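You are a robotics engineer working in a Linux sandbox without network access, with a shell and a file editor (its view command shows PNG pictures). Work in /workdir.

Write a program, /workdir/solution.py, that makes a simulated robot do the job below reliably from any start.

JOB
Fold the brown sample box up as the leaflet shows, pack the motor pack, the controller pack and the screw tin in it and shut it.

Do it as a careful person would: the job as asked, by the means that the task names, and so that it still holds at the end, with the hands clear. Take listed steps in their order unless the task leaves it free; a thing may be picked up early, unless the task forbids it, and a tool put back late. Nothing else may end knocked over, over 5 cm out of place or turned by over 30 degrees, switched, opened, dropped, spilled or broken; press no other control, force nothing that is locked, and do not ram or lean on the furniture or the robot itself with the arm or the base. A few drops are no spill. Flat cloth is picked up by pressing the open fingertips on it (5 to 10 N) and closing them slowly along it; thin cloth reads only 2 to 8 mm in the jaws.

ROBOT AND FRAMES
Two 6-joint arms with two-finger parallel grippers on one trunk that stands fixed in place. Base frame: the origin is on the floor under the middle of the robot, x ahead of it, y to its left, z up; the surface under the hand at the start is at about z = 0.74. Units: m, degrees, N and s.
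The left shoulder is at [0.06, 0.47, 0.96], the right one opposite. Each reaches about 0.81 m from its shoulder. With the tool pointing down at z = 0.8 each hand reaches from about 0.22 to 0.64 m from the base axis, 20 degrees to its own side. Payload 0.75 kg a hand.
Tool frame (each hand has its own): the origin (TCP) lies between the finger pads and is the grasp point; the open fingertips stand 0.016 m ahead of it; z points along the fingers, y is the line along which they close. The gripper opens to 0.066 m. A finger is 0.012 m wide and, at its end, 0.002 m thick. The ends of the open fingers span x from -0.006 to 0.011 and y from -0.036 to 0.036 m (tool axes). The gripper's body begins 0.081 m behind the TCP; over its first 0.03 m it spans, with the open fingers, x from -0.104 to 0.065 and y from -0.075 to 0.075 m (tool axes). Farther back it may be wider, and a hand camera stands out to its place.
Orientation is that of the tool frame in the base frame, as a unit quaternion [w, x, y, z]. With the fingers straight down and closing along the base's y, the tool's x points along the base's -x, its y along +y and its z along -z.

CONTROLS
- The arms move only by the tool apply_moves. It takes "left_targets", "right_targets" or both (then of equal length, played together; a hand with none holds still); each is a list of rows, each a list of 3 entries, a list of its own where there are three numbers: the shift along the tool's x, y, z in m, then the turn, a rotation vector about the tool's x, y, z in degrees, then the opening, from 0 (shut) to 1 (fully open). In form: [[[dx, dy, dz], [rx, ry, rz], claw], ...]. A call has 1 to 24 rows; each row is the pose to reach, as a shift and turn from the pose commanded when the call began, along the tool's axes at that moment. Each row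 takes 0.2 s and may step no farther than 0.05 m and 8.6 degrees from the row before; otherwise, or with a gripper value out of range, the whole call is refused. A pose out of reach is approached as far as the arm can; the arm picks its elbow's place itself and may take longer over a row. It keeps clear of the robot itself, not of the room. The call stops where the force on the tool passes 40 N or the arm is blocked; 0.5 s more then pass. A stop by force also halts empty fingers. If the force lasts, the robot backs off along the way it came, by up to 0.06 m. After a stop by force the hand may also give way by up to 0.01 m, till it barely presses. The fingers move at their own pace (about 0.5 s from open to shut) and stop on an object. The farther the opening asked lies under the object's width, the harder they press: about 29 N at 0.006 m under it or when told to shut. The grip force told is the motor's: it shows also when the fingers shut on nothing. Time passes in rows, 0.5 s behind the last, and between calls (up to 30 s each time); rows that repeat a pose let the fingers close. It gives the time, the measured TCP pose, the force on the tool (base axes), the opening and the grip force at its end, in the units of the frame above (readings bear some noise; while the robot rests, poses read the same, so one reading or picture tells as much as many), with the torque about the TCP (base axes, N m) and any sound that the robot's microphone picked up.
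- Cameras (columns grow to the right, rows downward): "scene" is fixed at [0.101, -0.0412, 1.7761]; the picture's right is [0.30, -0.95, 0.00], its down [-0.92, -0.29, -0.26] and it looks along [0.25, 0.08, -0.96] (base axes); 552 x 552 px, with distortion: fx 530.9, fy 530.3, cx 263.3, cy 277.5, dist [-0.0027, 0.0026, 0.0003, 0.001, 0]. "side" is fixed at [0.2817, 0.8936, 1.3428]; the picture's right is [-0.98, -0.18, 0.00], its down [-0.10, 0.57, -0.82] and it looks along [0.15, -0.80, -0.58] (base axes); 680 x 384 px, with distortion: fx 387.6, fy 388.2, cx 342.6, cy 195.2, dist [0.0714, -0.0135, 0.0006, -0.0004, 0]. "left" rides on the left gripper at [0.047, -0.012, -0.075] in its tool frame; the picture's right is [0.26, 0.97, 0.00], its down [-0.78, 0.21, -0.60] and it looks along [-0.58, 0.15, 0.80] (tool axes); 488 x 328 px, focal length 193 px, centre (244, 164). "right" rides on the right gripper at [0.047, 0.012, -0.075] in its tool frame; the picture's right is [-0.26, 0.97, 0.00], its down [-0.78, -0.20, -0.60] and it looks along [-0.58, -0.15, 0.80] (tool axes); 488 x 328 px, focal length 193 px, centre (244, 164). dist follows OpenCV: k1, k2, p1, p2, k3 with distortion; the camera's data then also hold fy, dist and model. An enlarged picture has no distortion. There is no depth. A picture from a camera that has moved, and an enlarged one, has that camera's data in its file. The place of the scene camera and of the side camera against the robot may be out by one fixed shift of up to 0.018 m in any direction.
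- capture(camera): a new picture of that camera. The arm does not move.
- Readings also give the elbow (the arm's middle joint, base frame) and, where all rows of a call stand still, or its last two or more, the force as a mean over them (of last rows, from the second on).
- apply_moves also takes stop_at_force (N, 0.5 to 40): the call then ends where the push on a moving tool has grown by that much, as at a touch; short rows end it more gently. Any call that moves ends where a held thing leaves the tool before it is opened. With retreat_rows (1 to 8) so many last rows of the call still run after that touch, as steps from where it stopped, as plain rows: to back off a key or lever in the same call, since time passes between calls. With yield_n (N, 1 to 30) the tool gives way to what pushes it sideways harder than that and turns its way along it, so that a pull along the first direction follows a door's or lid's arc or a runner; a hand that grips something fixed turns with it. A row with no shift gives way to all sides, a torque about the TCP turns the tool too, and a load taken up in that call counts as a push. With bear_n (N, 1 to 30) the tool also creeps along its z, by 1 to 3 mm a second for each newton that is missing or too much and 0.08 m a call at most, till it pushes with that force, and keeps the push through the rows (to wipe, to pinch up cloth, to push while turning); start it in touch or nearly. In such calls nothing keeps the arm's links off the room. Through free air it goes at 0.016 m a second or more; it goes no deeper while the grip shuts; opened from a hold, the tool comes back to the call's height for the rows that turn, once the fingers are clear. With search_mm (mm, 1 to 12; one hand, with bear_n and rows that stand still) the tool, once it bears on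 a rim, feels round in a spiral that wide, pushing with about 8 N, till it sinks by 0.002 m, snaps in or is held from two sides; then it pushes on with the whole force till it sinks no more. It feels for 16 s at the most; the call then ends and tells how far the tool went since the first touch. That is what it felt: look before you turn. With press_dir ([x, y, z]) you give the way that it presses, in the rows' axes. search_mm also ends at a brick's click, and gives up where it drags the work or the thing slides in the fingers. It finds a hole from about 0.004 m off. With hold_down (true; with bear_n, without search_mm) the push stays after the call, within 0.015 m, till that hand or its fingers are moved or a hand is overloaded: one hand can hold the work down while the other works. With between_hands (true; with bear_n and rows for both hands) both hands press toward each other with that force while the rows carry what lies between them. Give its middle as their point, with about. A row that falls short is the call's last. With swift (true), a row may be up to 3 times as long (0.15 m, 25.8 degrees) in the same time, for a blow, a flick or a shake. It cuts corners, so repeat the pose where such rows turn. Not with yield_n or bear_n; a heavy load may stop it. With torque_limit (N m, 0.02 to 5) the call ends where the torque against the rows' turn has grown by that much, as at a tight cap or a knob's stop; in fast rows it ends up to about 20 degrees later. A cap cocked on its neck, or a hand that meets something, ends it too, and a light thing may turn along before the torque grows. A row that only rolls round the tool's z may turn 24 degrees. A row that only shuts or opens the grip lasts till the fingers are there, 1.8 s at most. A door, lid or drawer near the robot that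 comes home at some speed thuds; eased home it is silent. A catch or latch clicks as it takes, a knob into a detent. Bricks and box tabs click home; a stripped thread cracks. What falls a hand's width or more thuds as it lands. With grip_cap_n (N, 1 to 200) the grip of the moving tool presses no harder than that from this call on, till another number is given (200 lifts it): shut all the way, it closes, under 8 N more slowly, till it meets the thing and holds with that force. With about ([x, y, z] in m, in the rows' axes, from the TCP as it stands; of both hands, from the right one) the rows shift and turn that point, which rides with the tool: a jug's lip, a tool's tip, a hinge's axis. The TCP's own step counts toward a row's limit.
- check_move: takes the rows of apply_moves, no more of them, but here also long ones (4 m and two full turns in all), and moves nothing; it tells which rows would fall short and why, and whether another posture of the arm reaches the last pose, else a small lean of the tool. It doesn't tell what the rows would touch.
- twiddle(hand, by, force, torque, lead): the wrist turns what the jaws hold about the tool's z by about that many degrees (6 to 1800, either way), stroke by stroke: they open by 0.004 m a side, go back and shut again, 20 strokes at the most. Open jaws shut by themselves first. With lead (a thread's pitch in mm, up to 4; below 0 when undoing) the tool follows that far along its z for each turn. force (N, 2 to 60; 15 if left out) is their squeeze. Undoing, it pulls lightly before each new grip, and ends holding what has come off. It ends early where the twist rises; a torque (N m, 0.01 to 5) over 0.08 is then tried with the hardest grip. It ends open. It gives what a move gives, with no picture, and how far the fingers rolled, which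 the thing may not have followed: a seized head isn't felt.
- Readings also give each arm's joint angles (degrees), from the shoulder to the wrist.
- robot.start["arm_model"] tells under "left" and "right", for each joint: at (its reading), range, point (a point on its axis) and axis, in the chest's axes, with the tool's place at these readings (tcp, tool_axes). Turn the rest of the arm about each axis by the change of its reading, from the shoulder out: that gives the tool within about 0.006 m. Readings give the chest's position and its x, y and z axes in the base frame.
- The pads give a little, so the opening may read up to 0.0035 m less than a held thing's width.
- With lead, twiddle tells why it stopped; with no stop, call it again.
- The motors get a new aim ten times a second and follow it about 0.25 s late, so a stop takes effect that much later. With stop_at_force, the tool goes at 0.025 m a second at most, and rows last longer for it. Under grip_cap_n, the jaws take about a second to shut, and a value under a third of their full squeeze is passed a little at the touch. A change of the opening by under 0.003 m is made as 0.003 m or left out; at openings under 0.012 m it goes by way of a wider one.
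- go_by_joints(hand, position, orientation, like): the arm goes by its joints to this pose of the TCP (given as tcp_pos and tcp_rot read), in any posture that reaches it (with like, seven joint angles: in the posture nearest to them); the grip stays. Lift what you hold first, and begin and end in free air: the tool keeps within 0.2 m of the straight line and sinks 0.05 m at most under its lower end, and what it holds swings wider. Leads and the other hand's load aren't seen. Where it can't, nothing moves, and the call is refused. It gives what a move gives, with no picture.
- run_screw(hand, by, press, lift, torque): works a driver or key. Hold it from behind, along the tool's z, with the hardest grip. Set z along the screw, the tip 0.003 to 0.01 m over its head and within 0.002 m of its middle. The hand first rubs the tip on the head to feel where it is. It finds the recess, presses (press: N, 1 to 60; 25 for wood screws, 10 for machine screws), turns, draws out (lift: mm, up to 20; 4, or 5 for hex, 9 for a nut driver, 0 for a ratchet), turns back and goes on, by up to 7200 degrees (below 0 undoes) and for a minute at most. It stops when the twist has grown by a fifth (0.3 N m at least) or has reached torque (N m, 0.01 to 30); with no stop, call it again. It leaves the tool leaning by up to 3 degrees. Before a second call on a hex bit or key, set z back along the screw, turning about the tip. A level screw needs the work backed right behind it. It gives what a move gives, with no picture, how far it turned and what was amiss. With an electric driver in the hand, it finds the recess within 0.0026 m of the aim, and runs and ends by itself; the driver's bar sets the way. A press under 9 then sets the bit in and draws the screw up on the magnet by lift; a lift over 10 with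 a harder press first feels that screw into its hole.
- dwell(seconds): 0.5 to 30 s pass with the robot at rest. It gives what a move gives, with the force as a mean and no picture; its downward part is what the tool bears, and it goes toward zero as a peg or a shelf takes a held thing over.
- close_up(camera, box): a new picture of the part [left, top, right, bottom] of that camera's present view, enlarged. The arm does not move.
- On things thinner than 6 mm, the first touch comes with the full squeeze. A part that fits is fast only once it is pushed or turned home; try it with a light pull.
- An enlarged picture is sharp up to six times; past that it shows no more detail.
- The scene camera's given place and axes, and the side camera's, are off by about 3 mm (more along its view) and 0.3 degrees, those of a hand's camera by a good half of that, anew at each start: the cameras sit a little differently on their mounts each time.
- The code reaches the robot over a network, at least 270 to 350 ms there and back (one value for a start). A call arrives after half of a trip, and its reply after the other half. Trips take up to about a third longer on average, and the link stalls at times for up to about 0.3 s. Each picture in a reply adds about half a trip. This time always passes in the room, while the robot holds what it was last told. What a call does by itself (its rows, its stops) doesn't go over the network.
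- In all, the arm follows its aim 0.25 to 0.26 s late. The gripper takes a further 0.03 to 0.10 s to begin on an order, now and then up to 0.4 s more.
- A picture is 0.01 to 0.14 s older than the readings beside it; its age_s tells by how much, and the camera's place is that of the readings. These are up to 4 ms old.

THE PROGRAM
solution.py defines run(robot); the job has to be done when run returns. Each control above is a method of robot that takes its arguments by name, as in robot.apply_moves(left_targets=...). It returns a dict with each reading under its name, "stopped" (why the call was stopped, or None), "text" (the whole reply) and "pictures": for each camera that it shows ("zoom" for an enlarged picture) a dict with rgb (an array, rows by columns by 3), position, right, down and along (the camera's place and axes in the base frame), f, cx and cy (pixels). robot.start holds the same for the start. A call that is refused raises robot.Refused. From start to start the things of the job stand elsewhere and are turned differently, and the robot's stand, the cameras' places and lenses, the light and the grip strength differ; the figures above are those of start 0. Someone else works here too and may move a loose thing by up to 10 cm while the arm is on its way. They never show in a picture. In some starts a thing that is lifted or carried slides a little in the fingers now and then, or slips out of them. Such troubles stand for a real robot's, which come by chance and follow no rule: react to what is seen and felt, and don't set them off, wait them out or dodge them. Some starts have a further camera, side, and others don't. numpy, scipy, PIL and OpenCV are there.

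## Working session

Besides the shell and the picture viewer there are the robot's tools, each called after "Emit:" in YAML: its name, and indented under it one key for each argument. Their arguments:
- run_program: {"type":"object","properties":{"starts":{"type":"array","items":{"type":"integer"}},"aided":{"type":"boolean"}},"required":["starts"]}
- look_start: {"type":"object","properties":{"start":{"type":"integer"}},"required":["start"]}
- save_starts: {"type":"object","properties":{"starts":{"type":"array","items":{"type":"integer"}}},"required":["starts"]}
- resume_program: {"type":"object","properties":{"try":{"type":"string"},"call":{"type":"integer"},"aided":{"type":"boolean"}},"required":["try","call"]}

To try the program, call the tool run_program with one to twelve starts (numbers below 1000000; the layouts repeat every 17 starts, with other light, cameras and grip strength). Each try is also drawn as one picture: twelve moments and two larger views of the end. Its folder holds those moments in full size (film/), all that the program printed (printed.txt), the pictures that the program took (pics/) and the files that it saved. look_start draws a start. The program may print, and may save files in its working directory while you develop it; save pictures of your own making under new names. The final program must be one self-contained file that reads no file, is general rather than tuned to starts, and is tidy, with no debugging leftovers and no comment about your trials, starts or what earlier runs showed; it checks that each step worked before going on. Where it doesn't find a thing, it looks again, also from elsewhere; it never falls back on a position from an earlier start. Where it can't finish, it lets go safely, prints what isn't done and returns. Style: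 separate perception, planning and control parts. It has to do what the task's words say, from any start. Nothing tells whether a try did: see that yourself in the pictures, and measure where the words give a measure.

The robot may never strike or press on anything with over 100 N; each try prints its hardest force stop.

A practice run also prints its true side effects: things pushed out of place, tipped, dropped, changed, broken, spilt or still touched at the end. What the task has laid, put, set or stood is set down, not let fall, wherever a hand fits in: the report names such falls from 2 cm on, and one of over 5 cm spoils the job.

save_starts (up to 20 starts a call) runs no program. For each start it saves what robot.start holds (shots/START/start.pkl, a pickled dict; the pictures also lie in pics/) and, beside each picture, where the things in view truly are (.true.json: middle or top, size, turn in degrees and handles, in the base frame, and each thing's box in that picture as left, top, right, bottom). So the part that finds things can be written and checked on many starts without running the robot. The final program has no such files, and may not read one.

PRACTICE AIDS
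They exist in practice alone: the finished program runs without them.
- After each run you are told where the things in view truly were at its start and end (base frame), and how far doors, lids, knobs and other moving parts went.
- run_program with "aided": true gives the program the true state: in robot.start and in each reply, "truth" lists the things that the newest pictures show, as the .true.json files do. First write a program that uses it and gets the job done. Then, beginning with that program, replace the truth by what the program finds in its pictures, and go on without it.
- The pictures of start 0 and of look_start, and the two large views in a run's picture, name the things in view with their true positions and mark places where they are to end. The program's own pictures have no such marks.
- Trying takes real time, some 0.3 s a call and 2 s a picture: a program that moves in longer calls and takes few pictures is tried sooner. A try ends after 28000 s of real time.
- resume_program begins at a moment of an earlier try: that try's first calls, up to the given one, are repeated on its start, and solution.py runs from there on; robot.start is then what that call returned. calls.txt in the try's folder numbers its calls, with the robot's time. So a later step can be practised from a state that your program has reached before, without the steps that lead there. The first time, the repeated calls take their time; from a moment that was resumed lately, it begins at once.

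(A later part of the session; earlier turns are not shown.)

```bash
cd /workdir && cat src/2_perception.py
```

```text
# =============================================================================
# Perception
# =============================================================================


class Picture:
    """A picture with its camera. Colours are relative to the table's."""

    def __init__(self, data, white=None):
        self.position = vec(*data["position"])
        self.axes = np.array([data["right"], data["down"], data["along"]], float)
        self.focal = vec(data["f"], data.get("fy", data["f"]))
        self.centre = vec(data["cx"], data["cy"])
        self.distortion = data.get("dist")
        self.size = vec(*data["rgb"].shape[1::-1])
        colour = cv2.GaussianBlur(data["rgb"].astype(np.float32), (0, 0), 0.7)
        self.white = self.table_colour(colour) if white is None else white
        self.colour = colour / self.white.astype(np.float32)
        self.light = self.colour.mean(2)
        self.warmth = (self.colour[..., 0] - self.colour[..., 2]) / (3 * self.light + 0.1)

    def table_colour(self, colour):
        """The usual colour of what is bright and not brown in the working area."""
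        x, y = np.meshgrid(np.arange(0.24, 0.56, 0.005), np.arange(-0.3, 0.5, 0.005))
        seen = self.sample(colour, np.stack([x, y, np.full_like(x, TABLE)], -1)).reshape(-1, 3)
        light = seen.sum(1)
        plain = (light > 0) & (seen[:, 0] - seen[:, 2] < 0.08 * light)
        if plain.sum() < 30:
            return np.full(3, np.percentile(colour, 90))
        return np.median(seen[plain & (light >= 0.75 * np.percentile(light[plain], 90))], 0)

    def moved(self, error):
        """The same picture, with its camera shifted and turned (radians) by `error`."""
        picture = copy(self)
        picture.position = self.position + error[:3]
        picture.axes = self.axes @ Rotation.from_rotvec(error[3:]).as_matrix().T
        return picture

    def project(self, points):
        """Pixel positions; points behind the camera land far outside."""
        local = (points - self.position) @ self.axes.T
        x, y = np.moveaxis(local[..., :2] / np.maximum(local[..., 2:], 1e-6), -1, 0).clip(-3, 3)
        if self.distortion is not None:
            k1, k2, p1, p2, k3 = self.distortion
            r = np.minimum(x * x + y * y, 1.5)
            gain = 1 + r * (k1 + r * (k2 + r * k3))
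            x, y = (x * gain + 2 * p1 * x * y + p2 * (r + 2 * x * x),
                    y * gain + 2 * p2 * x * y + p1 * (r + 2 * y * y))
        return np.stack([x, y], -1) * self.focal + self.centre

    def sample(self, image, points):
        """Values of an image where the points show; zero outside."""
        pixels = (self.project(points) - 0.5).astype(np.float32)
        grid = pixels.reshape(-1, pixels.shape[-2], 2)
        values = cv2.remap(image, grid, None, cv2.INTER_LINEAR)
        return values.reshape(pixels.shape[:-1] + image.shape[2:])

    def pixel_size(self, points):
        return np.abs((points - self.position) @ self.axes[2]) / self.focal[0]

    def shows(self, points, border=4):
        """Whether points lie within the picture and are not behind the robot's stand."""
        pixels = self.project(points)
        inside = ((pixels > border) & (pixels < self.size - border)).all(-1)
        for height in (STAND_UNDER, STAND_TOP):
            share = (height - points[..., 2]) / (self.position[2] - points[..., 2] + 1e-9)
            crossing = points[..., 0] + share * (self.position[0] - points[..., 0])
            inside &= (crossing > STAND_FRONT) | (share > 1) | (share < 0)
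        return inside

    def is_card(self):
        return (self.warmth > 0.1) & (self.light > 0.22)

    def is_table(self):
        return (np.abs(self.warmth + 0.015) < 0.033) & (self.light > 0.66)

    def card_evidence(self):
        plain = (self.warmth < 0.06) & (self.light > 0.55)
        return self.is_card().astype(np.float32) - plain

    def cut_evidence(self, pixel_size):
        """Up to 1 on the thin dark lines and dashes by which the card's cut edges show."""
        disc = cv2.getStructuringElement(cv2.MORPH_ELLIPSE, (max(5, int(0.006 / pixel_size) | 1),) * 2)
        around = cv2.morphologyEx(self.light, cv2.MORPH_CLOSE, disc)
        depth = (1 - self.light / np.maximum(around, 0.05)) * cv2.dilate(self.is_card().astype(np.uint8), disc)
        return cv2.GaussianBlur(np.clip(5 * depth - 0.3, 0, 1), (0, 0), 0.001 / pixel_size)


class TopView:
    """A grid on a level plane: rows run along the base's y, columns along its x."""

    def __init__(self, x_range, y_range, step, height=TABLE):
        self.corner, self.step = vec(x_range[0], y_range[0]), step
        x, y = np.meshgrid(np.arange(*x_range, step), np.arange(*y_range, step))
        self.points = np.stack([x, y, np.full_like(x, height)], -1)

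    @classmethod
    def around(cls, place, half, step, height=TABLE):
        return cls((place.x - half, place.x + half), (place.y - half, place.y + half), step, height)

    def fill(self, polygons):
        """A mask of the convex hulls of the given sets of points."""
        mask = np.zeros(self.points.shape[:2], np.uint8)
        for polygon in polygons:
            cells = np.round(16 * (polygon[:, :2] - self.corner) / self.step).astype(np.int32)
            cv2.fillConvexPoly(mask, cv2.convexHull(cells), 1, shift=4)
        return mask

    def match(self, image, pattern):
        """How well a square pattern fits with its middle on each cell."""
        scores = cv2.filter2D(image, -1, pattern, borderType=cv2.BORDER_CONSTANT)
        return scores / np.abs(pattern).sum()

    def best_place(self, evidence, shapes, yaws, radius, allowed=None, ignored=()):
        """Where shapes lie best on positive evidence with negative evidence round them."""
        cells = int(radius / self.step)
        frame = TopView.around(Place(0, 0, 0), (cells + 0.25) * self.step, self.step)
        frame.corner = np.full(2, -cells * self.step)
        band = np.ones((2 * int(0.012 / self.step) + 1,) * 2, np.uint8)
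        best = (-1, None)
        for yaw in yaws:
            turn = rot_z(yaw)[:2, :2].T
            inside = frame.fill([shape @ turn for shape in shapes])
            inside = cv2.morphologyEx(inside, cv2.MORPH_CLOSE, np.ones((3, 3), np.uint8))
            pattern = 2.0 * inside - cv2.erode(inside, band) - cv2.dilate(inside, band)
            pattern *= 1 - frame.fill([shape @ turn for shape in ignored])
            scores = self.match(evidence, pattern.astype(np.float32))
            if allowed is not None:
                scores[~allowed] = -1
            cell = np.unravel_index(scores.argmax(), scores.shape)
            if scores[cell] > best[0]:
                best = (scores[cell], Place(*self.points[cell][:2], yaw))
        return best


def cast_on_table(picture, points, height=TABLE):
    """Where the camera sees the points against a level plane."""
    share = (picture.position[2] - height) / np.maximum(picture.position[2] - points[:, 2:], 0.02)
    return picture.position + share * (points - picture.position)


# ----------------------------------------------------------------- the room

class Leaflet(Place):
    """The middle of the leaflet's foot; it leans back along its own x."""

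    WIDTH, HEIGHT, LEAN, DEPTH = 0.425, 0.28, 27, 0.17

    def corners(self):
        back = self.HEIGHT * np.tan(np.radians(self.LEAN))
        return self.to_base([(x, side * self.WIDTH / 2, z) for side in (1, -1)
                             for x, z in ((0, 0), (back, self.HEIGHT), (self.DEPTH, 0))])

    def clearance(self, points):
        x, y, z = np.moveaxis(self.to_own(points), -1, 0)
        gaps = np.stack([z * sin(self.LEAN) - x * cos(self.LEAN), np.abs(y) - self.WIDTH / 2,
                         z - self.HEIGHT])
        return np.linalg.norm(np.maximum(gaps, 0), axis=0) + np.minimum(gaps.max(0), 0)


def find_leaflet(picture):
    view = TopView((0.3, 0.95), (-0.45, 0.8), 0.0025)
    cream = (picture.warmth > 0.02) & (picture.warmth < 0.08) & (picture.light > 0.8)
    evidence = picture.sample(cream.astype(np.float32) - picture.is_table(), view.points)

    def strip(front, back, half):
        return np.array([(front, -half), (back, -half), (back, half), (front, half)])

    def search(yaws):
        return view.best_place(evidence, [strip(0, 0.06, Leaflet.WIDTH / 2)], yaws, 0.25,
                               ignored=[strip(0.025, 0.1, 0.3)])

    score, place = search(search(np.arange(-48, 49, 3))[1].yaw + np.arange(-2, 2.1, 0.5))
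    return Leaflet(*place) if score > 0.4 else None


class TableTop:
    """The part of the table that pictures show, as a convex polygon."""

    def __init__(self, pictures):
        view = TopView((0.1, 0.9), (-0.7, 0.8), 0.004)
        mask = np.zeros(view.points.shape[:2], bool)
        for picture in pictures:
            steep = unit(picture.position - view.points)[..., 2] > 0.65
            mask |= steep & (picture.sample(picture.is_table().astype(np.float32), view.points) > 0.5)
        mask = cv2.morphologyEx(mask.astype(np.uint8), cv2.MORPH_OPEN, np.ones((5, 5), np.uint8))
        _, labels, stats, _ = cv2.connectedComponentsWithStats(mask)
        large = 1 + np.flatnonzero(stats[1:, cv2.CC_STAT_AREA] > 0.1 * stats[1:, cv2.CC_STAT_AREA].max())
        hull = cv2.convexHull(view.points[np.isin(labels, large)][:, :2].astype(np.float32))
        corners = cv2.approxPolyDP(hull, 0.005, True)[:, 0].astype(float)
        along = unit(np.roll(corners, -1, 0) - corners)
        self.inward = np.c_[-along[:, 1], along[:, 0]]
        self.offsets = dot(self.inward, corners)

    def depth(self, points):
        """How far inside the polygon the points lie."""
        return (points[..., :2] @ self.inward.T - self.offsets).min(-1)


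# ------------------------------------------------------------------ the box

class BoxModel:
    """The panels of the box at a place, folded by the given angles."""

    NAMES = list(PANELS)
    CORNERS = max(len(panel.outline) for panel in PANELS.values())

    def __init__(self, place, angles):
        self.place, self.angles = place, angles
        frames = panel_frames(place, angles)
        self.turns = np.array([frames[name][0] for name in self.NAMES])
        self.shifts = np.array([frames[name][1] for name in self.NAMES])

    def from_flat(self, panel, points):
        return apply(self.turns[panel], points) + self.shifts[panel]

    def panel_corners(self):
        return [self.from_flat(index, corners) for index, corners in enumerate(RIMS.corners)]

    def silhouette(self, picture, panels):
        """A mask of the chosen panels in a picture."""
        mask = np.zeros(picture.light.shape, np.uint8)
        for index in np.flatnonzero(panels):
            pixels = np.round(16 * (picture.project(self.from_flat(index, RIMS.corners[index])) - 0.5))
            cv2.fillConvexPoly(mask, cv2.convexHull(pixels.astype(np.int32)), 1, shift=4)
        return mask

    def cut_edges(self, picture, panels):
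        """Points on the chosen panels' cut edges that show, and how squarely they face the camera."""
        chosen = panels[RIMS.panel] & RIMS.is_cut
        points = self.from_flat(RIMS.panel[chosen], RIMS.point[chosen])
        facing = dot(apply(self.turns[RIMS.panel[chosen]], RIMS.out[chosen]), unit(picture.position - points))
        keep = (facing > 0.1) & picture.shows(points)
        distance = np.linalg.norm(points[keep] - picture.position, axis=1)
        keep[keep] = self.first_hit(picture.position, points[keep])[1] > distance - 0.003
        return points[keep], facing[keep]

    def first_hit(self, eye, targets):
        """The panel that each ray from the eye meets first (-1: none), and how far away."""
        rays = np.einsum("pji,nj->npi", self.turns, unit(targets - eye))
        eyes = np.einsum("pji,pj->pi", self.turns, eye - self.shifts)
        nearest = np.full(rays.shape[:2], np.inf)
        for face in (0, CARD):
            far = (face - eyes[:, 2]) / np.where(rays[..., 2] == 0, 1e-9, rays[..., 2])
            flat = eyes[:, :2] + far[..., None] * rays[..., :2]
            outside = (np.einsum("npi,pki->npk", flat, RIMS.normals) > RIMS.offsets).any(-1)
            nearest = np.minimum(nearest, np.where(outside | (far < 0), np.inf, far))
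        return np.where(np.isfinite(nearest.min(1)), nearest.argmin(1), -1), nearest.min(1)

    def crease_motion(self, name, panels, points):
        """How points on the given panels move when a crease folds on by one radian."""
        index = self.NAMES.index(name)
        axis = self.turns[index] @ crease_axis(PANELS[name])
        moved = np.cross(axis, points - self.from_flat(index, PANELS[name].hinge))
        return moved * RIMS.hangs_on[panels, index][:, None]


class Rims:
    """The edges of the flat panels: as half planes, and as points with outward directions."""

    def __init__(self, spacing=0.004):
        names = BoxModel.NAMES
        self.normals = np.zeros((len(names), BoxModel.CORNERS, 2))
        self.offsets = np.ones((len(names), BoxModel.CORNERS))
        self.hangs_on = np.eye(len(names), dtype=bool)
        rows = []
        for index, panel in enumerate(PANELS.values()):
            if panel.parent:
                self.hangs_on[index] |= self.hangs_on[names.index(panel.parent)]
            for side, (a, b) in enumerate(zip(panel.outline, np.roll(panel.outline, -1, 0))):
                length, along = np.linalg.norm(b - a), unit(b - a)
                out = vec(along[1], -along[0])
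                self.normals[index, side], self.offsets[index, side] = out, out @ a
                if length > 0.009:
                    spots = np.linspace(0.003, length - 0.003, int(length / spacing))
                    rows += [(index, *(a + s * along), CARD / 2, *out, 0) for s in spots]
        rows = np.array(rows)
        self.panel, self.point, self.out = rows[:, 0].astype(int), rows[:, 1:4], rows[:, 4:]
        self.corners = [np.vstack([np.insert(panel.outline, 2, z, 1) for z in (0, CARD)]) for panel in PANELS.values()]
        beyond = np.einsum("ni,pki->npk", (self.point + 0.0007 * self.out)[:, :2], self.normals) - self.offsets
        self.is_cut = (beyond > 0).any(2).all(1)

    def hanging_on(self, creases):
        """For each panel, whether one of the creases moves it."""
        return self.hangs_on[:, [BoxModel.NAMES.index(name) for name in creases]].any(1)


RIMS = Rims()
Edges = namedtuple("Edges", "panel point normal offset sigma expected")


def peak(values):
    """For each row: where its largest value lies, between the samples, and that value."""
    at = np.clip(values.argmax(1), 1, values.shape[1] - 2)
    before, top, after = (values[np.arange(len(at)), at + k] for k in (-1, 0, 1))
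    return at + np.clip(0.5 * (before - after) / np.minimum(before - 2 * top + after, -1e-6), -1, 1), top


def outline_edges(picture, model, reach, ignored):
    """Measures how far the box's outline against the table lies from the model's."""
    point = model.from_flat(RIMS.panel, RIMS.point)
    out, face = apply(model.turns[RIMS.panel], RIMS.out), model.turns[RIMS.panel][..., 2]
    normal = unit(np.cross(np.cross(face, out), point - picture.position))
    normal *= np.sign(dot(normal, out))[:, None]
    point = point + face * np.sign(dot(normal, face))[:, None] * CARD / 2
    keep = picture.shows(point) & (picture.pixel_size(point) * picture.focal[0] > 0.04) & ~ignored[RIMS.panel]
    for gap in (0.0012, 0.004):
        keep[keep] = model.first_hit(picture.position, (point + gap * normal)[keep])[0] < 0
    panel, point, normal = RIMS.panel[keep], point[keep], normal[keep]
    if not keep.any():
        return Edges(panel, point, normal, np.zeros(0), np.zeros(0), 0)

    step = np.maximum(picture.pixel_size(point), 0.0004) / 2
    count = int(np.clip(reach / np.median(step), 5, 90)) + 6
    spots = point[:, None] + (np.arange(-count, count + 1) * step[:, None])[..., None] * normal[:, None]
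    warmth, light = picture.sample(picture.warmth, spots), picture.sample(picture.light, spots)
    drop = (warmth[:, :-4] - warmth[:, 4:])[:, 4:-4]
    card_to_table = ((warmth[:, :-12] > 0.09) & (light[:, :-12] > 0.2)
                     & (warmth[:, 12:] < 0.07) & (light[:, 12:] > 0.42))
    at, strength = peak(np.where(card_to_table, drop, 0))
    found = strength > 0.035
    offset = (at - count + 6) * step
    in_sight = (light[:, count - 6] > 0.3) & (light[:, count + 6] > 0.42)
    return Edges(panel[found], point[found], normal[found], offset[found],
                 (0.0003 + step)[found], (in_sight | found).sum())


Fit = namedtuple("Fit", "place angles errors information matched expected")


def fit_box(views, place, angles, unknown=(), place_sigma=0.02, reaches=(0.01, 0.005, 0.003, 0.002)):
    """Fits the box's place, its bent creases and the cameras' errors to pictures.

    `views` holds pictures, each with the usual shift and turn (radians) of its camera.
    What hangs on the `unknown` creases is left out.
    """
    creases = [name for name, angle in angles.items() if angle > 5]
    own = 3 + len(creases)
    sigma = np.r_[place_sigma, place_sigma, place_sigma / 0.15, np.full(len(creases), 0.04),
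                  np.repeat([view[1:] for view in views], 3)]
    state = np.zeros(len(sigma))

    def current():
        turned = {name: angles[name] + np.degrees(state[3 + k]) for k, name in enumerate(creases)}
        return Place(place.x + state[0], place.y + state[1], place.yaw + np.degrees(state[2])), angles | turned

    for reach in reaches:
        model = BoxModel(*current())
        rows, offsets, sigmas, expected = [], [], [], 0
        for k, view in enumerate(views):
            columns = slice(own + 6 * k, own + 6 * k + 6)
            picture = view[0].moved(state[columns])
            edges = outline_edges(picture, model, reach, RIMS.hanging_on(unknown))
            row = np.zeros((len(edges.offset), len(state)))
            row[:, :2] = edges.normal[:, :2]
            row[:, 2] = np.cross(edges.point - model.place.origin, edges.normal)[:, 2]
            for column, name in enumerate(creases, 3):
                row[:, column] = dot(model.crease_motion(name, edges.panel, edges.point), edges.normal)
            row[:, columns] = -np.c_[edges.normal, np.cross(edges.point - picture.position, edges.normal)]
            rows, offsets, sigmas = rows + [row], offsets + [edges.offset], sigmas + [edges.sigma]
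            expected += edges.expected
        rows, offsets, sigmas = np.vstack(rows), np.concatenate(offsets), np.concatenate(sigmas)
        change = np.zeros(len(state))
        for width in np.geomspace(reach / 2, reach / 8, 6):
            # Neighbouring points of an edge err alike, so each counts only in part.
            scale = np.hypot(sigmas, width)
            weights = 0.2 / scale**2 / (1 + ((offsets - rows @ change) / scale)**2)**2
            information = rows.T @ (rows * weights[:, None])
            change = np.linalg.solve(information + np.diag(sigma**-2.0),
                                     rows.T @ (weights * offsets) - state / sigma**2)
        state += change
    matched = (np.abs(offsets - rows @ change) < 0.0005 + 1.5 * sigmas).sum()
    return Fit(*current(), state[own:].reshape(-1, 6), information, matched, expected)


class CreaseGauge:
    """Rates angles for some creases by what one picture shows of the panels that hang on them."""

    def __init__(self, picture, model, creases):
        self.picture, self.moving = picture, RIMS.hanging_on(creases)
        corners = np.vstack([points for points, moves in zip(model.panel_corners(), self.moving) if moves])
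        size = max(np.linalg.norm(corners.mean(0) - picture.position), 0.1) / picture.focal[0]
        self.card = picture.card_evidence() * (1 - model.silhouette(picture, ~self.moving)) * (size / MM)**2
        self.cuts = picture.cut_evidence(size)
        for x, y in picture.project(model.cut_edges(picture, ~self.moving)[0]):
            cv2.circle(self.cuts, (int(x), int(y)), int(0.0025 / size), 0, -1)

    def rating(self, model):
        """In square mm of card that lies where the model has it; a cut edge counts as a strip."""
        points, facing = model.cut_edges(self.picture, self.moving)
        cuts = (self.picture.sample(self.cuts, points) - 0.15) @ np.minimum(2 * facing, 1) if len(points) else 0
        return cv2.sumElems(self.card * model.silhouette(self.picture, self.moving))[0] + CUT_WEIGHT * cuts


CUT_WEIGHT = 40


def measure_creases(pictures, place, angles, ranges):
    """The angles, each within its range, that fit the pictures best. Unseen creases keep theirs."""
    gauges = [CreaseGauge(picture, BoxModel(place, angles), ranges) for picture in pictures]

    def rating(values):
        model = BoxModel(place, angles | dict(zip(ranges, values)))
        doubt = sum(min(abs(value - angles[name]), 30) for name, value in zip(ranges, values))
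        return sum(gauge.rating(model) for gauge in gauges) - 3 * doubt

    step = 2.0 * 2**len(ranges) - 1
    best = max(product(*(np.arange(low, high + 1, step) for low, high in ranges.values())), key=rating)
    while step > 0.8:
        step /= 2
        best = max(product(*([value - step, value, value + step] for value in best)), key=rating)
    return dict(zip(ranges, best))


def search_box(picture, place, angles, distance, turn, step=0.004):
    """Looks for the box within `distance` and `turn` of a place, by its shape alone."""
    model = BoxModel(place, angles)
    shapes = [place.to_own(cast_on_table(picture, corners))[:, :2] for corners in model.panel_corners()]
    radius = np.linalg.norm(np.vstack(shapes), axis=1).max() + 0.02
    view = TopView.around(place, distance + radius, step)
    evidence = picture.sample(picture.card_evidence(), view.points)
    allowed = np.linalg.norm(view.points - place.origin, axis=-1) < distance
    yaws = place.yaw + np.arange(-turn, turn + 1, 3)
    return view.best_place(evidence, shapes, yaws, radius, allowed)


def calibrate(scene_pictures, hand_views, misalignments, place):
    """Finds the errors of the scene camera and of both arms from pictures of the flat blank.

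    `hand_views` holds (hand, joint angles, picture). Sets the terms of the
    misalignments; returns the blank's place, the scene camera's error and how
    many views of each hand were of use.
    """
    scene_sigma = vec(0.01, 0.01, 0.01, 0.005, 0.005, 0.005)
    place_sigma = vec(0.05, 0.05, 0.2)
    state = np.zeros(45)
    for attempt in range(4):
        scene_error = state[3:9] * scene_sigma
        shift = state[:3] * place_sigma
        blank = Place(place.x + shift[0], place.y + shift[1], place.yaw + np.degrees(shift[2]))
        views = [(None, picture.moved(scene_error), slice(3, 9), np.diag(scene_sigma))
                 for picture in scene_pictures]
        for hand, joints, picture in hand_views:
            arm, first = misalignments[hand], 9 + 18 * HANDS.index(hand)
            picture = picture.moved(arm.camera_error(joints, picture.position))
            views.append((hand, picture, slice(first, first + 18), arm.camera_jacobian(joints, picture.position)))
        rows, values, used = [], [], dict.fromkeys((None,) + HANDS, 0)
        for hand, picture, columns, jacobian in views:
            measured = locate_camera(picture, blank, rough=hand is not None and attempt == 0)
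            if measured is None:
                continue
            error, information = measured
            row = np.zeros((6, len(state)))
            row[:, columns] = jacobian
            row[:2, :2] = -np.eye(2) * place_sigma[:2]
            row[:, 2] = -np.r_[np.cross(UP, picture.position - blank.origin), UP] * place_sigma[2]
            slack = vec(4e-4, 4e-4, 4e-4, 1.5e-3, 1.5e-3, 1.5e-3) if hand else np.full(6, 1e-4)
            whiten = np.linalg.inv(np.linalg.cholesky(np.linalg.inv(information) + np.diag(slack**2)))
            rows.append(whiten @ row)
            values.append(whiten @ error)
            used[hand] += 1
        if not rows:
            break
        rows, values, change = np.array(rows), np.array(values), np.zeros(len(state))
        for _ in range(8):
            weights = 1 / (1 + ((values - rows @ change)**2).mean(1) / 4)
            change = np.linalg.solve(np.einsum("v,vki,vkj->ij", weights, rows, rows) + np.eye(len(state)),
                                     np.einsum("v,vki,vk->i", weights, rows, values) - state)
        state += change
        print("calib", attempt, used, np.sqrt(((values - rows @ change)**2).mean(1)).round(1))  # DEV
        for k, hand in enumerate(HANDS):
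            misalignments[hand].terms = state[9 + 18 * k:27 + 18 * k].copy()
    shift = state[:3] * place_sigma
    blank = Place(place.x + shift[0], place.y + shift[1], place.yaw + np.degrees(shift[2]))
    return blank, state[3:9] * scene_sigma, used


def locate_camera(picture, blank, rough):
    """The error of a camera's place against the flat blank, and how well it is known."""
    start = np.zeros(6)
    if rough:
        seen = search_box(picture, blank, {}, 0.06, 9, step=0.005)[1]
        start[:3] = blank.to_base(seen.to_own(picture.position)) - picture.position
        start[5] = np.radians(blank.yaw - seen.yaw)
    reaches = (0.025, 0.018, 0.012) * rough + (0.012, 0.008, 0.005, 0.003, 0.002)
    fit = fit_box([(picture.moved(start), 0.02, 0.1)], blank, {}, place_sigma=1e-7, reaches=reaches)
    if fit.matched < max(30, 0.6 * fit.expected):
        return None
    turn = Rotation.from_rotvec(fit.errors[0, 3:]) * Rotation.from_rotvec(start[3:])
    prior = np.diag(np.repeat([0.02, 0.1], 3)**-2)
    return np.r_[start[:3] + fit.errors[0, :3], turn.as_rotvec()], fit.information[3:, 3:] + prior


# ---------------------------------------------------------------- the things

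def edge_field(colour, blur):
    """Edge directions as doubled angles, with a length of about 1 on any clear edge."""
    colour = cv2.GaussianBlur(colour, (0, 0), blur)
    dx, dy = (cv2.Sobel(colour, -1, *order, scale=blur / 8) for order in ((1, 0), (0, 1)))
    field = np.dstack([(dx * dx - dy * dy).mean(2), (2 * dx * dy).mean(2)])
    return field / ((dx * dx + dy * dy).mean(2, keepdims=True) + 0.02**2)


def doubled(directions):
    x, y = np.moveaxis(unit(directions), -1, 0)
    return np.stack([x * x - y * y, 2 * x * y], -1)


def item_rim(name):
    """Points round a thing's top, and the outward directions there."""
    corners = item_outline(name)
    points, outs = [], []
    for a, b in zip(corners, np.roll(corners, -1, 0)):
        count = max(2, int(np.linalg.norm(b - a) / 0.005))
        points += [a + (b - a) * (k + 0.5) / count for k in range(count)]
        outs += [unit(vec(b[1] - a[1], a[0] - b[0]))] * count
    return np.insert(points, 2, ITEMS[name].height, 1), np.insert(outs, 2, 0, 1)


def fit_item(picture, name, place, floor=0.0, span=0.015, turn=180):
    """The best place near the given one for a thing's visible edges, and a score up to 1."""
    rim, outs = item_rim(name)
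    turn = min(turn, ITEMS[name].period / 2) * (name != "screw tin")
    for step, turn_step in ((0.0025, 7.5), (0.001, 2.5), (0.0005, 1)):
        field = edge_field(picture.colour, max(0.8, 0.5 * step / picture.pixel_size(place.origin)))
        offsets = np.arange(-span, span + 1e-6, step)
        shifts = np.array([(x, y, floor) for x in offsets for y in offsets])
        best = (-1, place)
        for yaw in place.yaw + turn_step * np.arange(-(turn // turn_step), turn // turn_step + 1):
            top, out = Place(place.x, place.y, yaw).to_base(rim), outs @ rot_z(yaw).T
            facing = dot(out, picture.position - top) > 0
            points = np.vstack([top, top[facing] - ITEMS[name].height * UP])
            along = np.cross(UP, np.vstack([out, out[facing]]))
            wanted = -doubled(picture.project(points + 0.001 * along) - picture.project(points))
            shown = picture.shows(points)
            agreement = dot(picture.sample(field, points + shifts[:, None]), wanted)
            scores = agreement[:, shown].sum(1) / max(shown.sum(), 0.75 * len(points))
            if scores.max() > best[0]:
                best = (scores.max(), Place(*(shifts[scores.argmax(), :2] + place[:2]), yaw))
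        place, span, turn = best[1], step, min(turn, turn_step)
    return best


def search_items(picture, names, table, covers):
    """Finds things anywhere on the table. `covers` are the corners of what else stands there."""
    view = TopView((0.15, 0.76), (-0.56, 0.5), 0.002, TABLE + 0.021)
    hidden = view.fill([cast_on_table(picture, corners, TABLE + 0.021) for corners in covers]) > 0
    field = edge_field(picture.sample(picture.colour, view.points), 1.2)
    field[hidden | ~picture.shows(view.points)] = 0
    barred = hidden | (table.depth(view.points) < -0.03)
    candidates = []
    for name in names:
        rim, outs = item_rim(name)
        scores = np.zeros(hidden.shape)
        for yaw in np.arange(0, ITEMS[name].period, 7.5):
            pattern = np.zeros((2, 49, 49), np.float32)
            column, row = np.round(rim @ rot_z(yaw).T / view.step + 24).astype(int).T[:2]
            pattern[:, row, column] = doubled((outs @ rot_z(yaw).T)[:, :2]).T / len(rim)
            scores = np.maximum(scores, sum(cv2.filter2D(field[..., k], -1, pattern[k]) for k in (0, 1)))
        scores[barred] = 0
        for _ in range(4):
            point = view.points[np.unravel_index(scores.argmax(), scores.shape)]
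            if scores.max() > 0.25:
                candidates.append((*fit_item(picture, name, Place(*point[:2], 0)), name))
            scores[np.linalg.norm(view.points - point, axis=-1) < 0.025] = 0
    found = {}
    print("items", [(n[:3], round(float(s), 2)) for s, p, n in candidates])  # DEV
    for score, place, name in sorted(candidates, reverse=True):
        if name not in found and all(place.distance(other, 0) > 0.038 for _, other in found.values()):
            found[name] = score, place
    return found
```

```bash
cd /workdir && cat src/3_paths.py
```

```text
# =============================================================================
# Planning: the hands' paths, each in the frame of the thing that is handled
# =============================================================================

# A point of a path. `push` is the force that the tool's point `at` is to put on
# the work; the soft arm is sent beyond the point by as much as that takes.
Way = namedtuple("Way", "position turn claw push at")


def way(point, turn, claw, push=(0, 0, 0), at=TIP):
    """The way that brings the tool's point `at` to `point`."""
    return Way(vec(*point) - turn @ at, turn, claw, vec(*push), at)


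def fingertip(side, gap):
    return TIP + vec(0, side * gap / 2, 0)


def raised(point, height, **changes):
    return point._replace(position=point.position + height * UP, push=np.zeros(3), **changes)


def placed(place, ways):
    return [Way(place.to_base(w.position), place.turn @ w.turn, w.claw, place.turn @ w.push, w.at)
            for w in ways]


def gripper_points(position, turn, claw):
    """Points on the hand's surface, the fingers first."""
    fingers = [(0.002 + side_x * (0.006 + 0.15 * back), side_y * (claw / 2 + 0.003 + 0.36 * back), 0.016 - back)
               for back in (0, 0.015, 0.035, 0.065) for side_x in (1, -1) for side_y in (1, -1)]
    body = [(x, side * y, z) for side in (1, -1) for x, y, z in (
        (0.022, 0.075, -0.081), (-0.022, 0.075, -0.081), (0.022, 0.075, -0.111), (-0.022, 0.075, -0.111),
        (-0.06, 0.025, -0.081), (-0.104, 0.025, -0.081), (-0.125, 0.025, -0.125), (-0.125, 0.025, -0.16),
        (0.065, 0.03, -0.075), (0.075, 0.03, -0.12), (0.045, 0.04, -0.2), (-0.045, 0.04, -0.2))]
    return position + np.array(fingers + body) @ turn.T


def thinned(points, cell):
    return points[np.unique(np.round(points / cell), axis=0, return_index=True)[1]]


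class Path:
    """One way to do a piece of work: a hand, and the legs of its path by name."""

    def __init__(self, hand, **legs):
        self.hand, self.legs = hand, legs
        ways = [w for leg in legs.values() for w in leg]
        self.first = ways[0]
        keys = [ways[0]]
        for w in ways[1:]:
            turned = np.trace(keys[-1].turn.T @ w.turn) < 1 + 2 * cos(20)
            if turned or np.linalg.norm(w.position - keys[-1].position) > 0.025 or w is ways[-1]:
                keys.append(w)
        self.positions = np.array([w.position for w in keys])
        self.turns = np.array([w.turn for w in keys])
        self.swept = thinned(np.vstack([gripper_points(*w[:3]) for w in ways]), 0.02)


def toward_work(hand):
    """The rough azimuth from a shoulder to the box."""
    return -50 if hand == "left" else 50


def leaning(hand, tilt):
    """Tilts the fingers away from the shoulder, which lets the arm reach farther."""
    return from_rotvec(rot_z(toward_work(hand)) @ vec(0, -tilt, 0))


# -------------------------------------------- panels that lie on the table

def springs_back_to(angle):
    """Where a crease comes to rest after it was bent this far."""
    return max(0.0, 0.555 * angle - 4.7)


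class Astride(Path):
    """The open hand astride a crease.

    The inner fingertip holds the blank down at `foot`, measured outward from the
    crease; the outer one works the panel round as the hand shuts and rolls.
    """

    def __init__(self, hand, flip, name, along, length, roll):
        self.flip, self.name, self.length, self.roll = flip, name, length, roll
        panel = PANELS[name]
        self.frame = rot_z(panel.out)
        self.hinge = panel.hinge * (1, 1, 0) + self.frame @ vec(0, along, 0)
        self.first_inset = min(FULL - length - 0.0055, 0.018)
        super().__init__(hand, reach=[self.way(-self.first_inset, -2, FULL, lift=0.07),
                                      self.way(-self.first_inset, -3, FULL),
                                      self.way(-0.026, roll / 2, 0.055),
                                      self.way(-0.026, roll, 0.05), self.way(-0.026, roll, 0.01)])

    def way(self, foot, roll, gap, claw=None, press=0, pull=0, lift=0):
        point = self.hinge + self.frame @ vec(foot, 0, CARD + lift + 0.002 * max(0, sin(roll)))
        turn = self.frame @ rot_y(-roll) @ DOWN @ rot_z(90 * self.flip)
        return way(point, turn, gap if claw is None else claw, self.frame @ vec(-pull, 0, -press),
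                   fingertip(-self.flip, gap))

    def to_edge(self, inset, angle):
        """From the inner fingertip to the panel's edge: outward and upward."""
        return inset + self.length * cos(angle), self.length * sin(angle) - CARD

    def lift_arc(self, inset):
        """(roll, gap, angle) while the outer fingertip carries the panel's edge."""
        arc = []
        for angle in np.r_[np.arange(0.3, 4, 0.8), np.arange(4.5, 10, 1.4), np.arange(11, 90, 2.8)]:
            out, up = self.to_edge(inset, angle)
            if atan(up, out) > self.roll or angle - atan(up, out) > 24:
                break
            arc.append((atan(up, out), np.hypot(out, up) - 0.001, angle))
        return arc

    def turn_arc(self, inset, start):
        """The same for a raised panel, whose edge lies higher up on the finger."""
        arc, height = [], self.to_edge(inset, start)[1]
        for angle in np.arange(start, 130, 4.0):
            out, up = self.to_edge(inset, angle)
            gap = np.sqrt(max(out**2 + up**2 - height**2, 1e-4))
            roll = atan(up, out) - atan(height, gap)
            if arc and (roll > self.roll or angle - roll > 58):
                break
            arc.append((roll, gap, angle))
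        return arc

    def gap_for(self, inset, angle, roll):
        """The opening at which the outer finger holds the panel at an angle."""
        foot = vec(-inset, CARD / 2 + 0.002 * sin(roll))
        across, down = vec(cos(roll), sin(roll)), vec(sin(roll), -cos(roll))
        outside = vec(sin(angle), -cos(angle))
        edge = self.length * vec(cos(angle), sin(angle)) + CARD / 2 * outside
        if angle - roll < 90 and (edge - foot) @ down < 0:
            return (edge - foot) @ across
        return (CARD / 2 - outside @ foot) / (outside @ across)

    def overfold_arc(self, inset, start, roll, gap, goal):
        """(roll, gap) on to beyond the upright, in steps that the gripper can make, and the end angle."""
        most, first_roll, arc = self.roll + 1, roll, []
        end = min(goal, 90 + most + np.degrees(np.arcsin((inset * cos(most) - CARD / 2) / self.length)))
        for angle in np.arange(start, min(125, goal - 4), 0.5):
            wanted = np.clip(angle - 62, first_roll, most)
            narrower = self.gap_for(inset, angle, wanted)
            if gap - narrower >= 0.0032:
                gap = narrower
            elif wanted - roll < 4:
                continue
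            roll = wanted
            arc.append((roll, gap))
        roll = min(most, max(first_roll, end - 62))
        last = self.gap_for(inset, end, roll)
        return arc + [(roll, (gap + last) / 2), (roll, last)], end


def astride_paths(hand, name, along, length, roll):
    return [Astride(hand, flip, name, along, length, roll) for flip in (1, -1)]


def drag_paths():
    """Both fingertips press on the base, so that the flat blank slides along."""
    def path(hand, tilt, spin):
        turn = rot_z(toward_work(hand)) @ rot_y(-tilt) @ DOWN @ rot_z(spin)
        touch = way((0, 0.03, CARD + 0.006 * sin(tilt)), turn, FULL)
        return Path(hand, hover=[raised(touch, 0.015)], grip=[touch],
                    hold=[touch._replace(push=vec(0, 0, -6))],
                    leave=[touch, raised(touch, 0.008), raised(touch, 0.07)])
    return [path(*choice) for choice in product(HANDS, (0, 20), (0, 180))]


def hold_paths(hand, y):
    """The shut fingers hold the blank down."""
    def path(spin):
        touch = way((0, y, 0.006), leaning(hand, 20) @ rot_z(toward_work(hand)) @ DOWN @ rot_z(spin), 0)
        return Path(hand, hover=[raised(touch, 0.012)], hold=[touch, touch._replace(push=vec(0, 0, -16))],
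                    leave=[touch, raised(touch, 0.01), raised(touch, 0.1)])
    return [path(spin) for spin in (0, 180)]


# ------------------------------------------------------ panels that stand

def side_grip_path(hand, sign, y, tilt, spin, press):
    """Pinches a raised side wall from above."""
    turn = rot_x(-tilt if hand == "left" else tilt) @ DOWN @ rot_z(spin)

    def at(z, claw, out=0, down=0):
        return way((sign * (0.0915 + out), y, z), turn, claw, (0, 0, -down))

    return Path(hand, hover=[at(0.066, 0.045, 0.007)],
                grip=[at(0.017, 0.045, 0.007), at(0.017, 0.012, 0.001), at(0.017, 0.012)],
                shut=[at(0.017, 0)], hold=[at(0.017, 0, down=press)],
                leave=[at(0.017, 0)] + [at(0.017, 0.03, 0.005)] * 3 + [at(0.09, 0.03, 0.005)])


def carry_paths(side):
    return [side_grip_path(hand, SIDES[side], 0, tilt, spin, 0)
            for tilt, hand, spin in product((0, 25), HANDS, (90, -90))]


def ear_paths(hand, sign_x, sign_y):
    """The fingers fork over an ear and turn it in, far enough to outlast its spring."""
    hinge = vec(sign_x * 0.0915, sign_y * 0.0735, 0)

    def path(tilt, spin):
        def at(angle, z=0.014, claw=0.009, out=0):
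            swing = rot_z(sign_x * sign_y * angle)
            return way(hinge + swing @ vec(sign_x * (out - 0.003), sign_y * 0.036, z),
                       leaning(hand, tilt) @ swing @ DOWN @ rot_z(spin), claw)

        return Path(hand, hover=[at(0, 0.066, 0.045, 0.011)],
                    turn=[at(0, claw=0.045, out=0.011), at(0, claw=0.022, out=0.007), at(0)]
                    + [at(angle) for angle in np.linspace(0, 150, 25)],
                    leave=[at(angle) for angle in np.linspace(150, 85, 11)]
                    + [at(80, claw=0.02)] * 2 + [at(80, 0.07, 0.02)])
    return [path(*choice) for choice in product((0, 8, 15), (90, -90))]


def tuck_paths(sign):
    """One finger stays outside the side wall; the other sweeps the back ear flat against it."""
    def path(tilt, spin):
        turn = leaning("left", tilt) @ DOWN @ rot_z(spin)

        def at(inner, y, outer=2.5, z=14, claw=None):
            return way(MM * vec(sign * (91.5 + (outer + inner) / 2), 73.5 + y, z), turn,
                       MM * (outer - inner if claw is None else claw))

        arc = [at(-33 * sin(a) - 2, 33 * cos(a) + 10 * sin(a)**0.5 * (a < 150), np.interp(a, (130, 160), (12, 2.5)))
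               for a in np.arange(70, 166, 8.0)]
        return Path("left", hover=[at(-26, 36, 22, 64)],
                    sweep=[at(-26, 36, 22), at(-32, 30, 14)] + arc + [at(-6, -32, claw=0)] * 4,
                    leave=[at(-20, -28, 4), at(-32, -8, 5), at(-34, 16, 6), at(-34, 20, 14), at(-34, 20, 14, 68)])
    return [path(*choice) for choice in product((0, 8, 15), (90, -90))]


# ----------------------------------------------------------- the front wall
# Points here are in mm, with y counted from the front wall's crease.

def front_wall_point(wall, up):
    """A point on the outside of the front wall."""
    return vec(0, 1.5) + up * vec(-cos(wall), sin(wall)) - 1.5 * vec(sin(wall), cos(wall))


def inner_wall_point(wall, rolled, along=36):
    """A point on the inner wall's outside, once that has rolled so far over the front wall."""
    def direction(angle):
        return vec(-cos(angle), sin(angle))

    top = vec(0, 1.5) + 49.5 * direction(wall) + 7 * direction(wall + rolled * (0.25 + 0.25 * (rolled / 180)**2))
    return top + along * direction(wall + rolled) - 1.5 * vec(sin(wall + rolled), cos(wall + rolled))


def roll_paths():
    """One fingertip raises the front wall and rolls the inner wall over it and down.

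    The other finger goes round the far corner meanwhile and then backs the front wall.
    """
    def path(spin):
        side = 1 if spin == 0 else -1

        def at(point, tilt, swing=0, gap=0, claw=None, push=(0, 0, 0)):
            turn = rot_x(tilt) @ rot_z(swing) @ DOWN @ rot_z(spin)
            low_corner = -np.sign(turn[2, 0]) * 0.005 * np.clip(swing / 20, 0, 1)
            return way(MM * (vec(*point) - (0, 76.5, 0)), turn, MM * (gap if claw is None else claw), push,
                       fingertip(side, MM * gap) + (low_corner, 0, 0))

        def between(point, other, push):
            x, y, z = vec(*point) - other
            return at(point, atan(z, y), atan(-x, np.hypot(y, z)), min(66, np.linalg.norm((x, y, z))), push=push)

        def on_inner(wall, rolled, along=36):
            return vec(64, *inner_wall_point(wall, rolled, along))

        def beside(rolled, x, back, below, push, wall=89):
            point = on_inner(wall, rolled)
            return between(point, vec(x, point[1] - back, point[2] - below), push)

        return Path(
            "right", hover=[at((0, -115, 14), 45)],
            lift=[at((0, y, z), 45) for y, z in ((-113, 2.5), (-99, 2.5), (-94, 20), (-85, 36), (-64, 62), (-38, 82))]
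            + [at((25, -12, 90), 45, 20, 20), at(on_inner(88, 30, 38), 45, 50, 60)],
            over=[beside(45, 116, 24, 27, (0, 1, -1)), beside(60, 116, 24, 29, (0, 1, -2)),
                  beside(70, 114, 24, 29, (0, 1, -2))] + [beside(72, x, 24, 29, (0, 1, -2)) for x in (108, 102, 96, 91)],
            down=[beside(90, 91, 24, 29, (-1, 0, -3)), beside(110, 91, 24, 27, (-1, 0, -3)),
                  beside(130, 91, 21, 21, (-1, 0, -3), 88), beside(147, 91, 18, 16, (-1, -1, -3), 86)],
            round=[between(on_inner(86, 147), vec(*other), (0, -2, -3))
                   for other in ((99, 8, 10), (101, -4, 9), (99, -14, 9), (85, -16, 9), (64, -14, 12))]
            + [between(on_inner(88, 152), vec(64, *front_wall_point(88, 16)), (0, 0, -2))],
            pinch=[at((64, 25, 17), 5, 0, 28), at((64, 22, 14), -5, 0, 26), at((64, 17, 15), -1, 0, 20, 14),
                   at((64, 12, 16), 3, 0, 14, 6), at((64, 8.5, 16), 3, 0, 10, 0)],
            leave=[at((64, 3.5, 16), 3, claw=26)] * 3 + [at((64, 3.5, 90), 3, claw=26)])
    return [path(spin) for spin in (0, 180)]


def seat_paths(sign):
    """Pinches the double wall low down at a tab, so that the tabs come over their slots."""
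    def path(tilt, spin):
        def at(z, claw, down=0):
            return way((sign * 0.05, -0.0715, z), rot_y(-tilt) @ DOWN @ rot_z(spin), claw, (0, 0, -down))

        return Path("right", hover=[at(0.066, 0.03)], grip=[at(0.006, 0.03), at(0.006, 0.02)], shut=[at(0.006, 0)],
                    press=[at(0.006, 0, 5)], leave=[at(0.006, 0.025)] * 3 + [at(0.07, 0.025)])
    return [path(*choice) for choice in product((0, 8), (0, 180))]


def top_press_paths():
    """Both fingertips bear on the top of the double wall."""
    def path(spin):
        touch = way((0, -0.073, 0.056), rot_x(35) @ DOWN @ rot_z(spin), FULL)
        return Path("right", hover=[raised(touch, 0.012)], hold=[touch, touch._replace(push=vec(0, 0, -14))],
                    leave=[touch, raised(touch, 0.01), raised(touch, 0.05)])
    return [path(spin) for spin in (90, -90)]


# ------------------------------------------------------------------ the lid
# Points here are (y, z) in mm; `off` is the distance from the panel's middle plane, outward.

def along_panel(start, slope, along, off):
    return start + along * vec(cos(slope), sin(slope)) + off * vec(sin(slope), -cos(slope))


def on_back(back, along, off):
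    return along_panel(vec(76.5, 1.5), back, along, off)


def on_lid(back, lid, along, off):
    return along_panel(on_back(back, 49.2, 0), back + lid, along, off)


def on_flap(back, lid, flap, along, off):
    return along_panel(on_lid(back, lid, 142.7, 0), back + lid + flap, along, off)


def front_grip_paths():
    def path(tilt, spin):
        def at(z, claw, down=0):
            return way((0.03, -0.0735, z), rot_y(-tilt) @ DOWN @ rot_z(spin), claw, (0, 0, -down))

        return Path("right", hover=[at(0.07, 0.03)], grip=[at(0.02, 0.03), at(0.02, 0.018)], shut=[at(0.02, 0)],
                    hold=[at(0.02, 0, 6)], leave=[at(0.02, 0)] + [at(0.02, 0.03)] * 3 + [at(0.1, 0.03)])
    return [path(*choice) for choice in product((0, 12), (0, 180))]


def raise_paths(flap=45):
    """Takes the lid by its flap and breaks its two creases in, so that it stays ajar."""
    def path(top, tilt, spin):
        def at(back, lid, bend, claw=0, along=14, off=0):
            return way(MM * vec(-40, *on_flap(back, lid, bend, along, off)),
                       rot_x(back + lid + bend - 90) @ rot_y(-tilt) @ DOWN @ rot_z(spin), claw)

        keys = np.array([(0, 0, flap), (3, 30, flap - 15), (5, 64, flap - 20), (top - 12, 12, flap - 20),
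                         (0.55 * top - 4, 28, flap - 10)])
        swing = [at(*angles) for a, b, count in zip(keys, keys[1:], (6, 7, 12, 8))
                 for angles in np.linspace(a, b, count)[1:]]
        return Path("left", hover=[at(*keys[0], 0.024, 70, -3)],
                    grip=[at(*keys[0], 0.024, off=-3)] + [at(*keys[0], 0.012)] * 2, shut=[at(*keys[0])],
                    swing=swing, leave=[at(*keys[-1], 0.02)] * 3 + [at(*keys[-1], 0.02, 70)])
    return [path(*choice) for choice in product((97, 87, 77), (0, 15), (0, 180))]


def lid_push_paths(back=18, lid=19):
    """One fingertip pushes the lid over while the other keeps the back wall upright."""
    def path(tilt, spin):
        def astride(first, second, push):
            y, z = second - first
            gap = MM * min(np.hypot(y, z), 66)
            return way(MM * vec(0, *first), rot_x(atan(z, y)) @ rot_y(-tilt) @ DOWN @ rot_z(spin), gap, push,
                       fingertip(-1 if spin == 0 else 1, gap))

        def one(wall, angle, along, off, slope=66, push=0):
            point = on_lid(wall, angle, along, off)
            return astride(point, point + 40 * vec(cos(slope), -sin(slope)), (0, -push, 0))

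        def both(angle, along, push=4, down=2):
            return astride(on_lid(90, angle, along, 2.5), on_back(90, 38, 2.5), (0, -push, -down))

        hover = one(back, lid, 140, 30)
        return Path(
            "left", hover=[hover._replace(position=hover.position + (0, 0.06, 0)), hover],
            up=[one(back, lid, 118, 14), one(back + 8, lid + 3, 118, 2.5), one(40, 24, 118, 2.5),
                one(55, 28, 110, 2.5, push=0.5)],
            wall=[one(70, 28, 70, 2.5, push=1), one(82, 28, 40, 2.5, push=2), both(35, 28, down=1)],
            wings=[both(40, 30), both(46, 36), both(52, 44), both(60, 50), both(69, 52)],
            slack=[both(69, 52, 0.3)], meet=[both(69, 52, 1.5)], bend=[both(70, 52, 5)],
            enter=[both(77, 52, 5, 3)], lower=[both(82, 52, 2, 5)], home=[both(88, 52, 1)],
            leave=[one(90, 70, 52, 25, 35)])
    return [path(*choice) for choice in product((0, 15, 30), (0, 180))]


def flap_push_paths(flap=45):
    """The shut fingers back the tray, then guide the flap in behind the front wall."""
    def path(tilt, spin):
        def at(point, slope=48, push=(0, 0, 0)):
            return way(MM * vec(0, *point), rot_x(slope) @ rot_y(-tilt) @ DOWN @ rot_z(spin), 0, push)

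        def at_flap(lid, bend, push=0, off=3):
            return at(on_flap(90, lid, bend, 24, off), push=push * vec(0, -cos(lid + bend), -sin(lid + bend)))

        return Path(
            "right", hover=[at((-100, 45))], stop=[at((-80, 32))],
            over=[at((-120, 45)), at((-135, 100)), at((-105, 132)), at_flap(67, flap, off=16)],
            meet=[at_flap(68, flap), at_flap(69, 60, 1), at_flap(69, 75, 2)],
            bend=[at_flap(69, 90, 4), at_flap(70, 106, 5.5)], enter=[at_flap(74, 105, 5.5), at_flap(77, 102, 5)],
            lower=[at((-80, 66))], top=[at((-80, 100), 30), at(on_lid(90, 78, 128, 14), 25)],
            home=[at(on_lid(90, 84, 128, 3), 25, (0, 0, -2)), at(on_lid(90, 90, 128, 3), 25, (0, 0, -3))],
            leave=[at(on_lid(90, 90, 128, 6), 25), at(on_lid(90, 90, 128, 50), 25)])
    return [path(*choice) for choice in product((0, 15), (0, 180))]


# ---------------------------------------------------------------- the things
# These paths are in a frame under the thing's middle, turned so that the fingers close along y.

SLOTS = {"motor pack": (-0.036, 0.026), "controller pack": (0.042, 0.012), "screw tin": (-0.03, -0.03)}


def grasp_path(hand, tilt, claw=FULL):
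    height = 0.005 + 0.007 * abs(sin(tilt))
    touch = way((np.tan(np.radians(tilt)) * (0.011 - height), 0, height), rot_y(-tilt) @ DOWN, claw)
    return Path(hand, hover=[raised(touch, 0.06)], grip=[touch])


def nudge_path(hand, tilt, height):
    """Presses on a thing's top, so that it slides along."""
    touch = way((0, 0, height + 0.006 * abs(sin(tilt))), rot_y(-tilt) @ DOWN, 0.016)
    return Path(hand, hover=[raised(touch, 0.03)], grip=[touch], hold=[touch._replace(push=vec(0, 0, -5))],
                leave=[touch, raised(touch, 0.008), raised(touch, 0.05)])


def slot_paths(name):
    def path(tilt, spin):
        touch = way((*SLOTS[name], 0.01), rot_z(spin) @ rot_y(-tilt) @ DOWN, 0.06)
        return Path("right", lower=[raised(touch, 0.06), touch])
    return [path(*choice) for choice in product((0, 10, -10), (90, -90))]


def calibration_views(hand, blank, shift):
    """Hand poses, unlike each other and like those of the work, from which the blank shows."""
    if hand == "left":
        views = [(0.35, 0.15, 0.15, 0, 0, -70), (0.34, 0.08, 0.12, -15, 15, 0), (0.37, 0.05, 0.13, -10, 0, 90),
                 (0.36, -0.04, 0.12, -40, 10, 70), (0.34, -0.08, 0.12, -45, 20, 0), (0.37, -0.08, 0.14, -30, 0, -80)]
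    else:
        views = [(0.37, 0.05, 0.14, 40, 0, 80), (0.35, 0.08, 0.12, 50, 20, 0), (0.37, 0.04, 0.12, 45, 10, -80),
                 (0.37, -0.05, 0.13, 30, 0, -60), (0.34, -0.05, 0.13, 35, 15, 0), (0.35, -0.12, 0.16, 15, 0, 70),
                 (0.4, -0.22, 0.22, 0, 0, 0)]
    x_shift = np.clip(blank.x - 0.38, 0, 0.08)
    return [Way(vec(x + x_shift, y + blank.y * (hand == "left"), z + shift),
                rot_x(about_x) @ rot_y(about_y) @ DOWN @ rot_z(spin), FULL, np.zeros(3), TIP)
            for x, y, z, about_x, about_y, spin in views]
```

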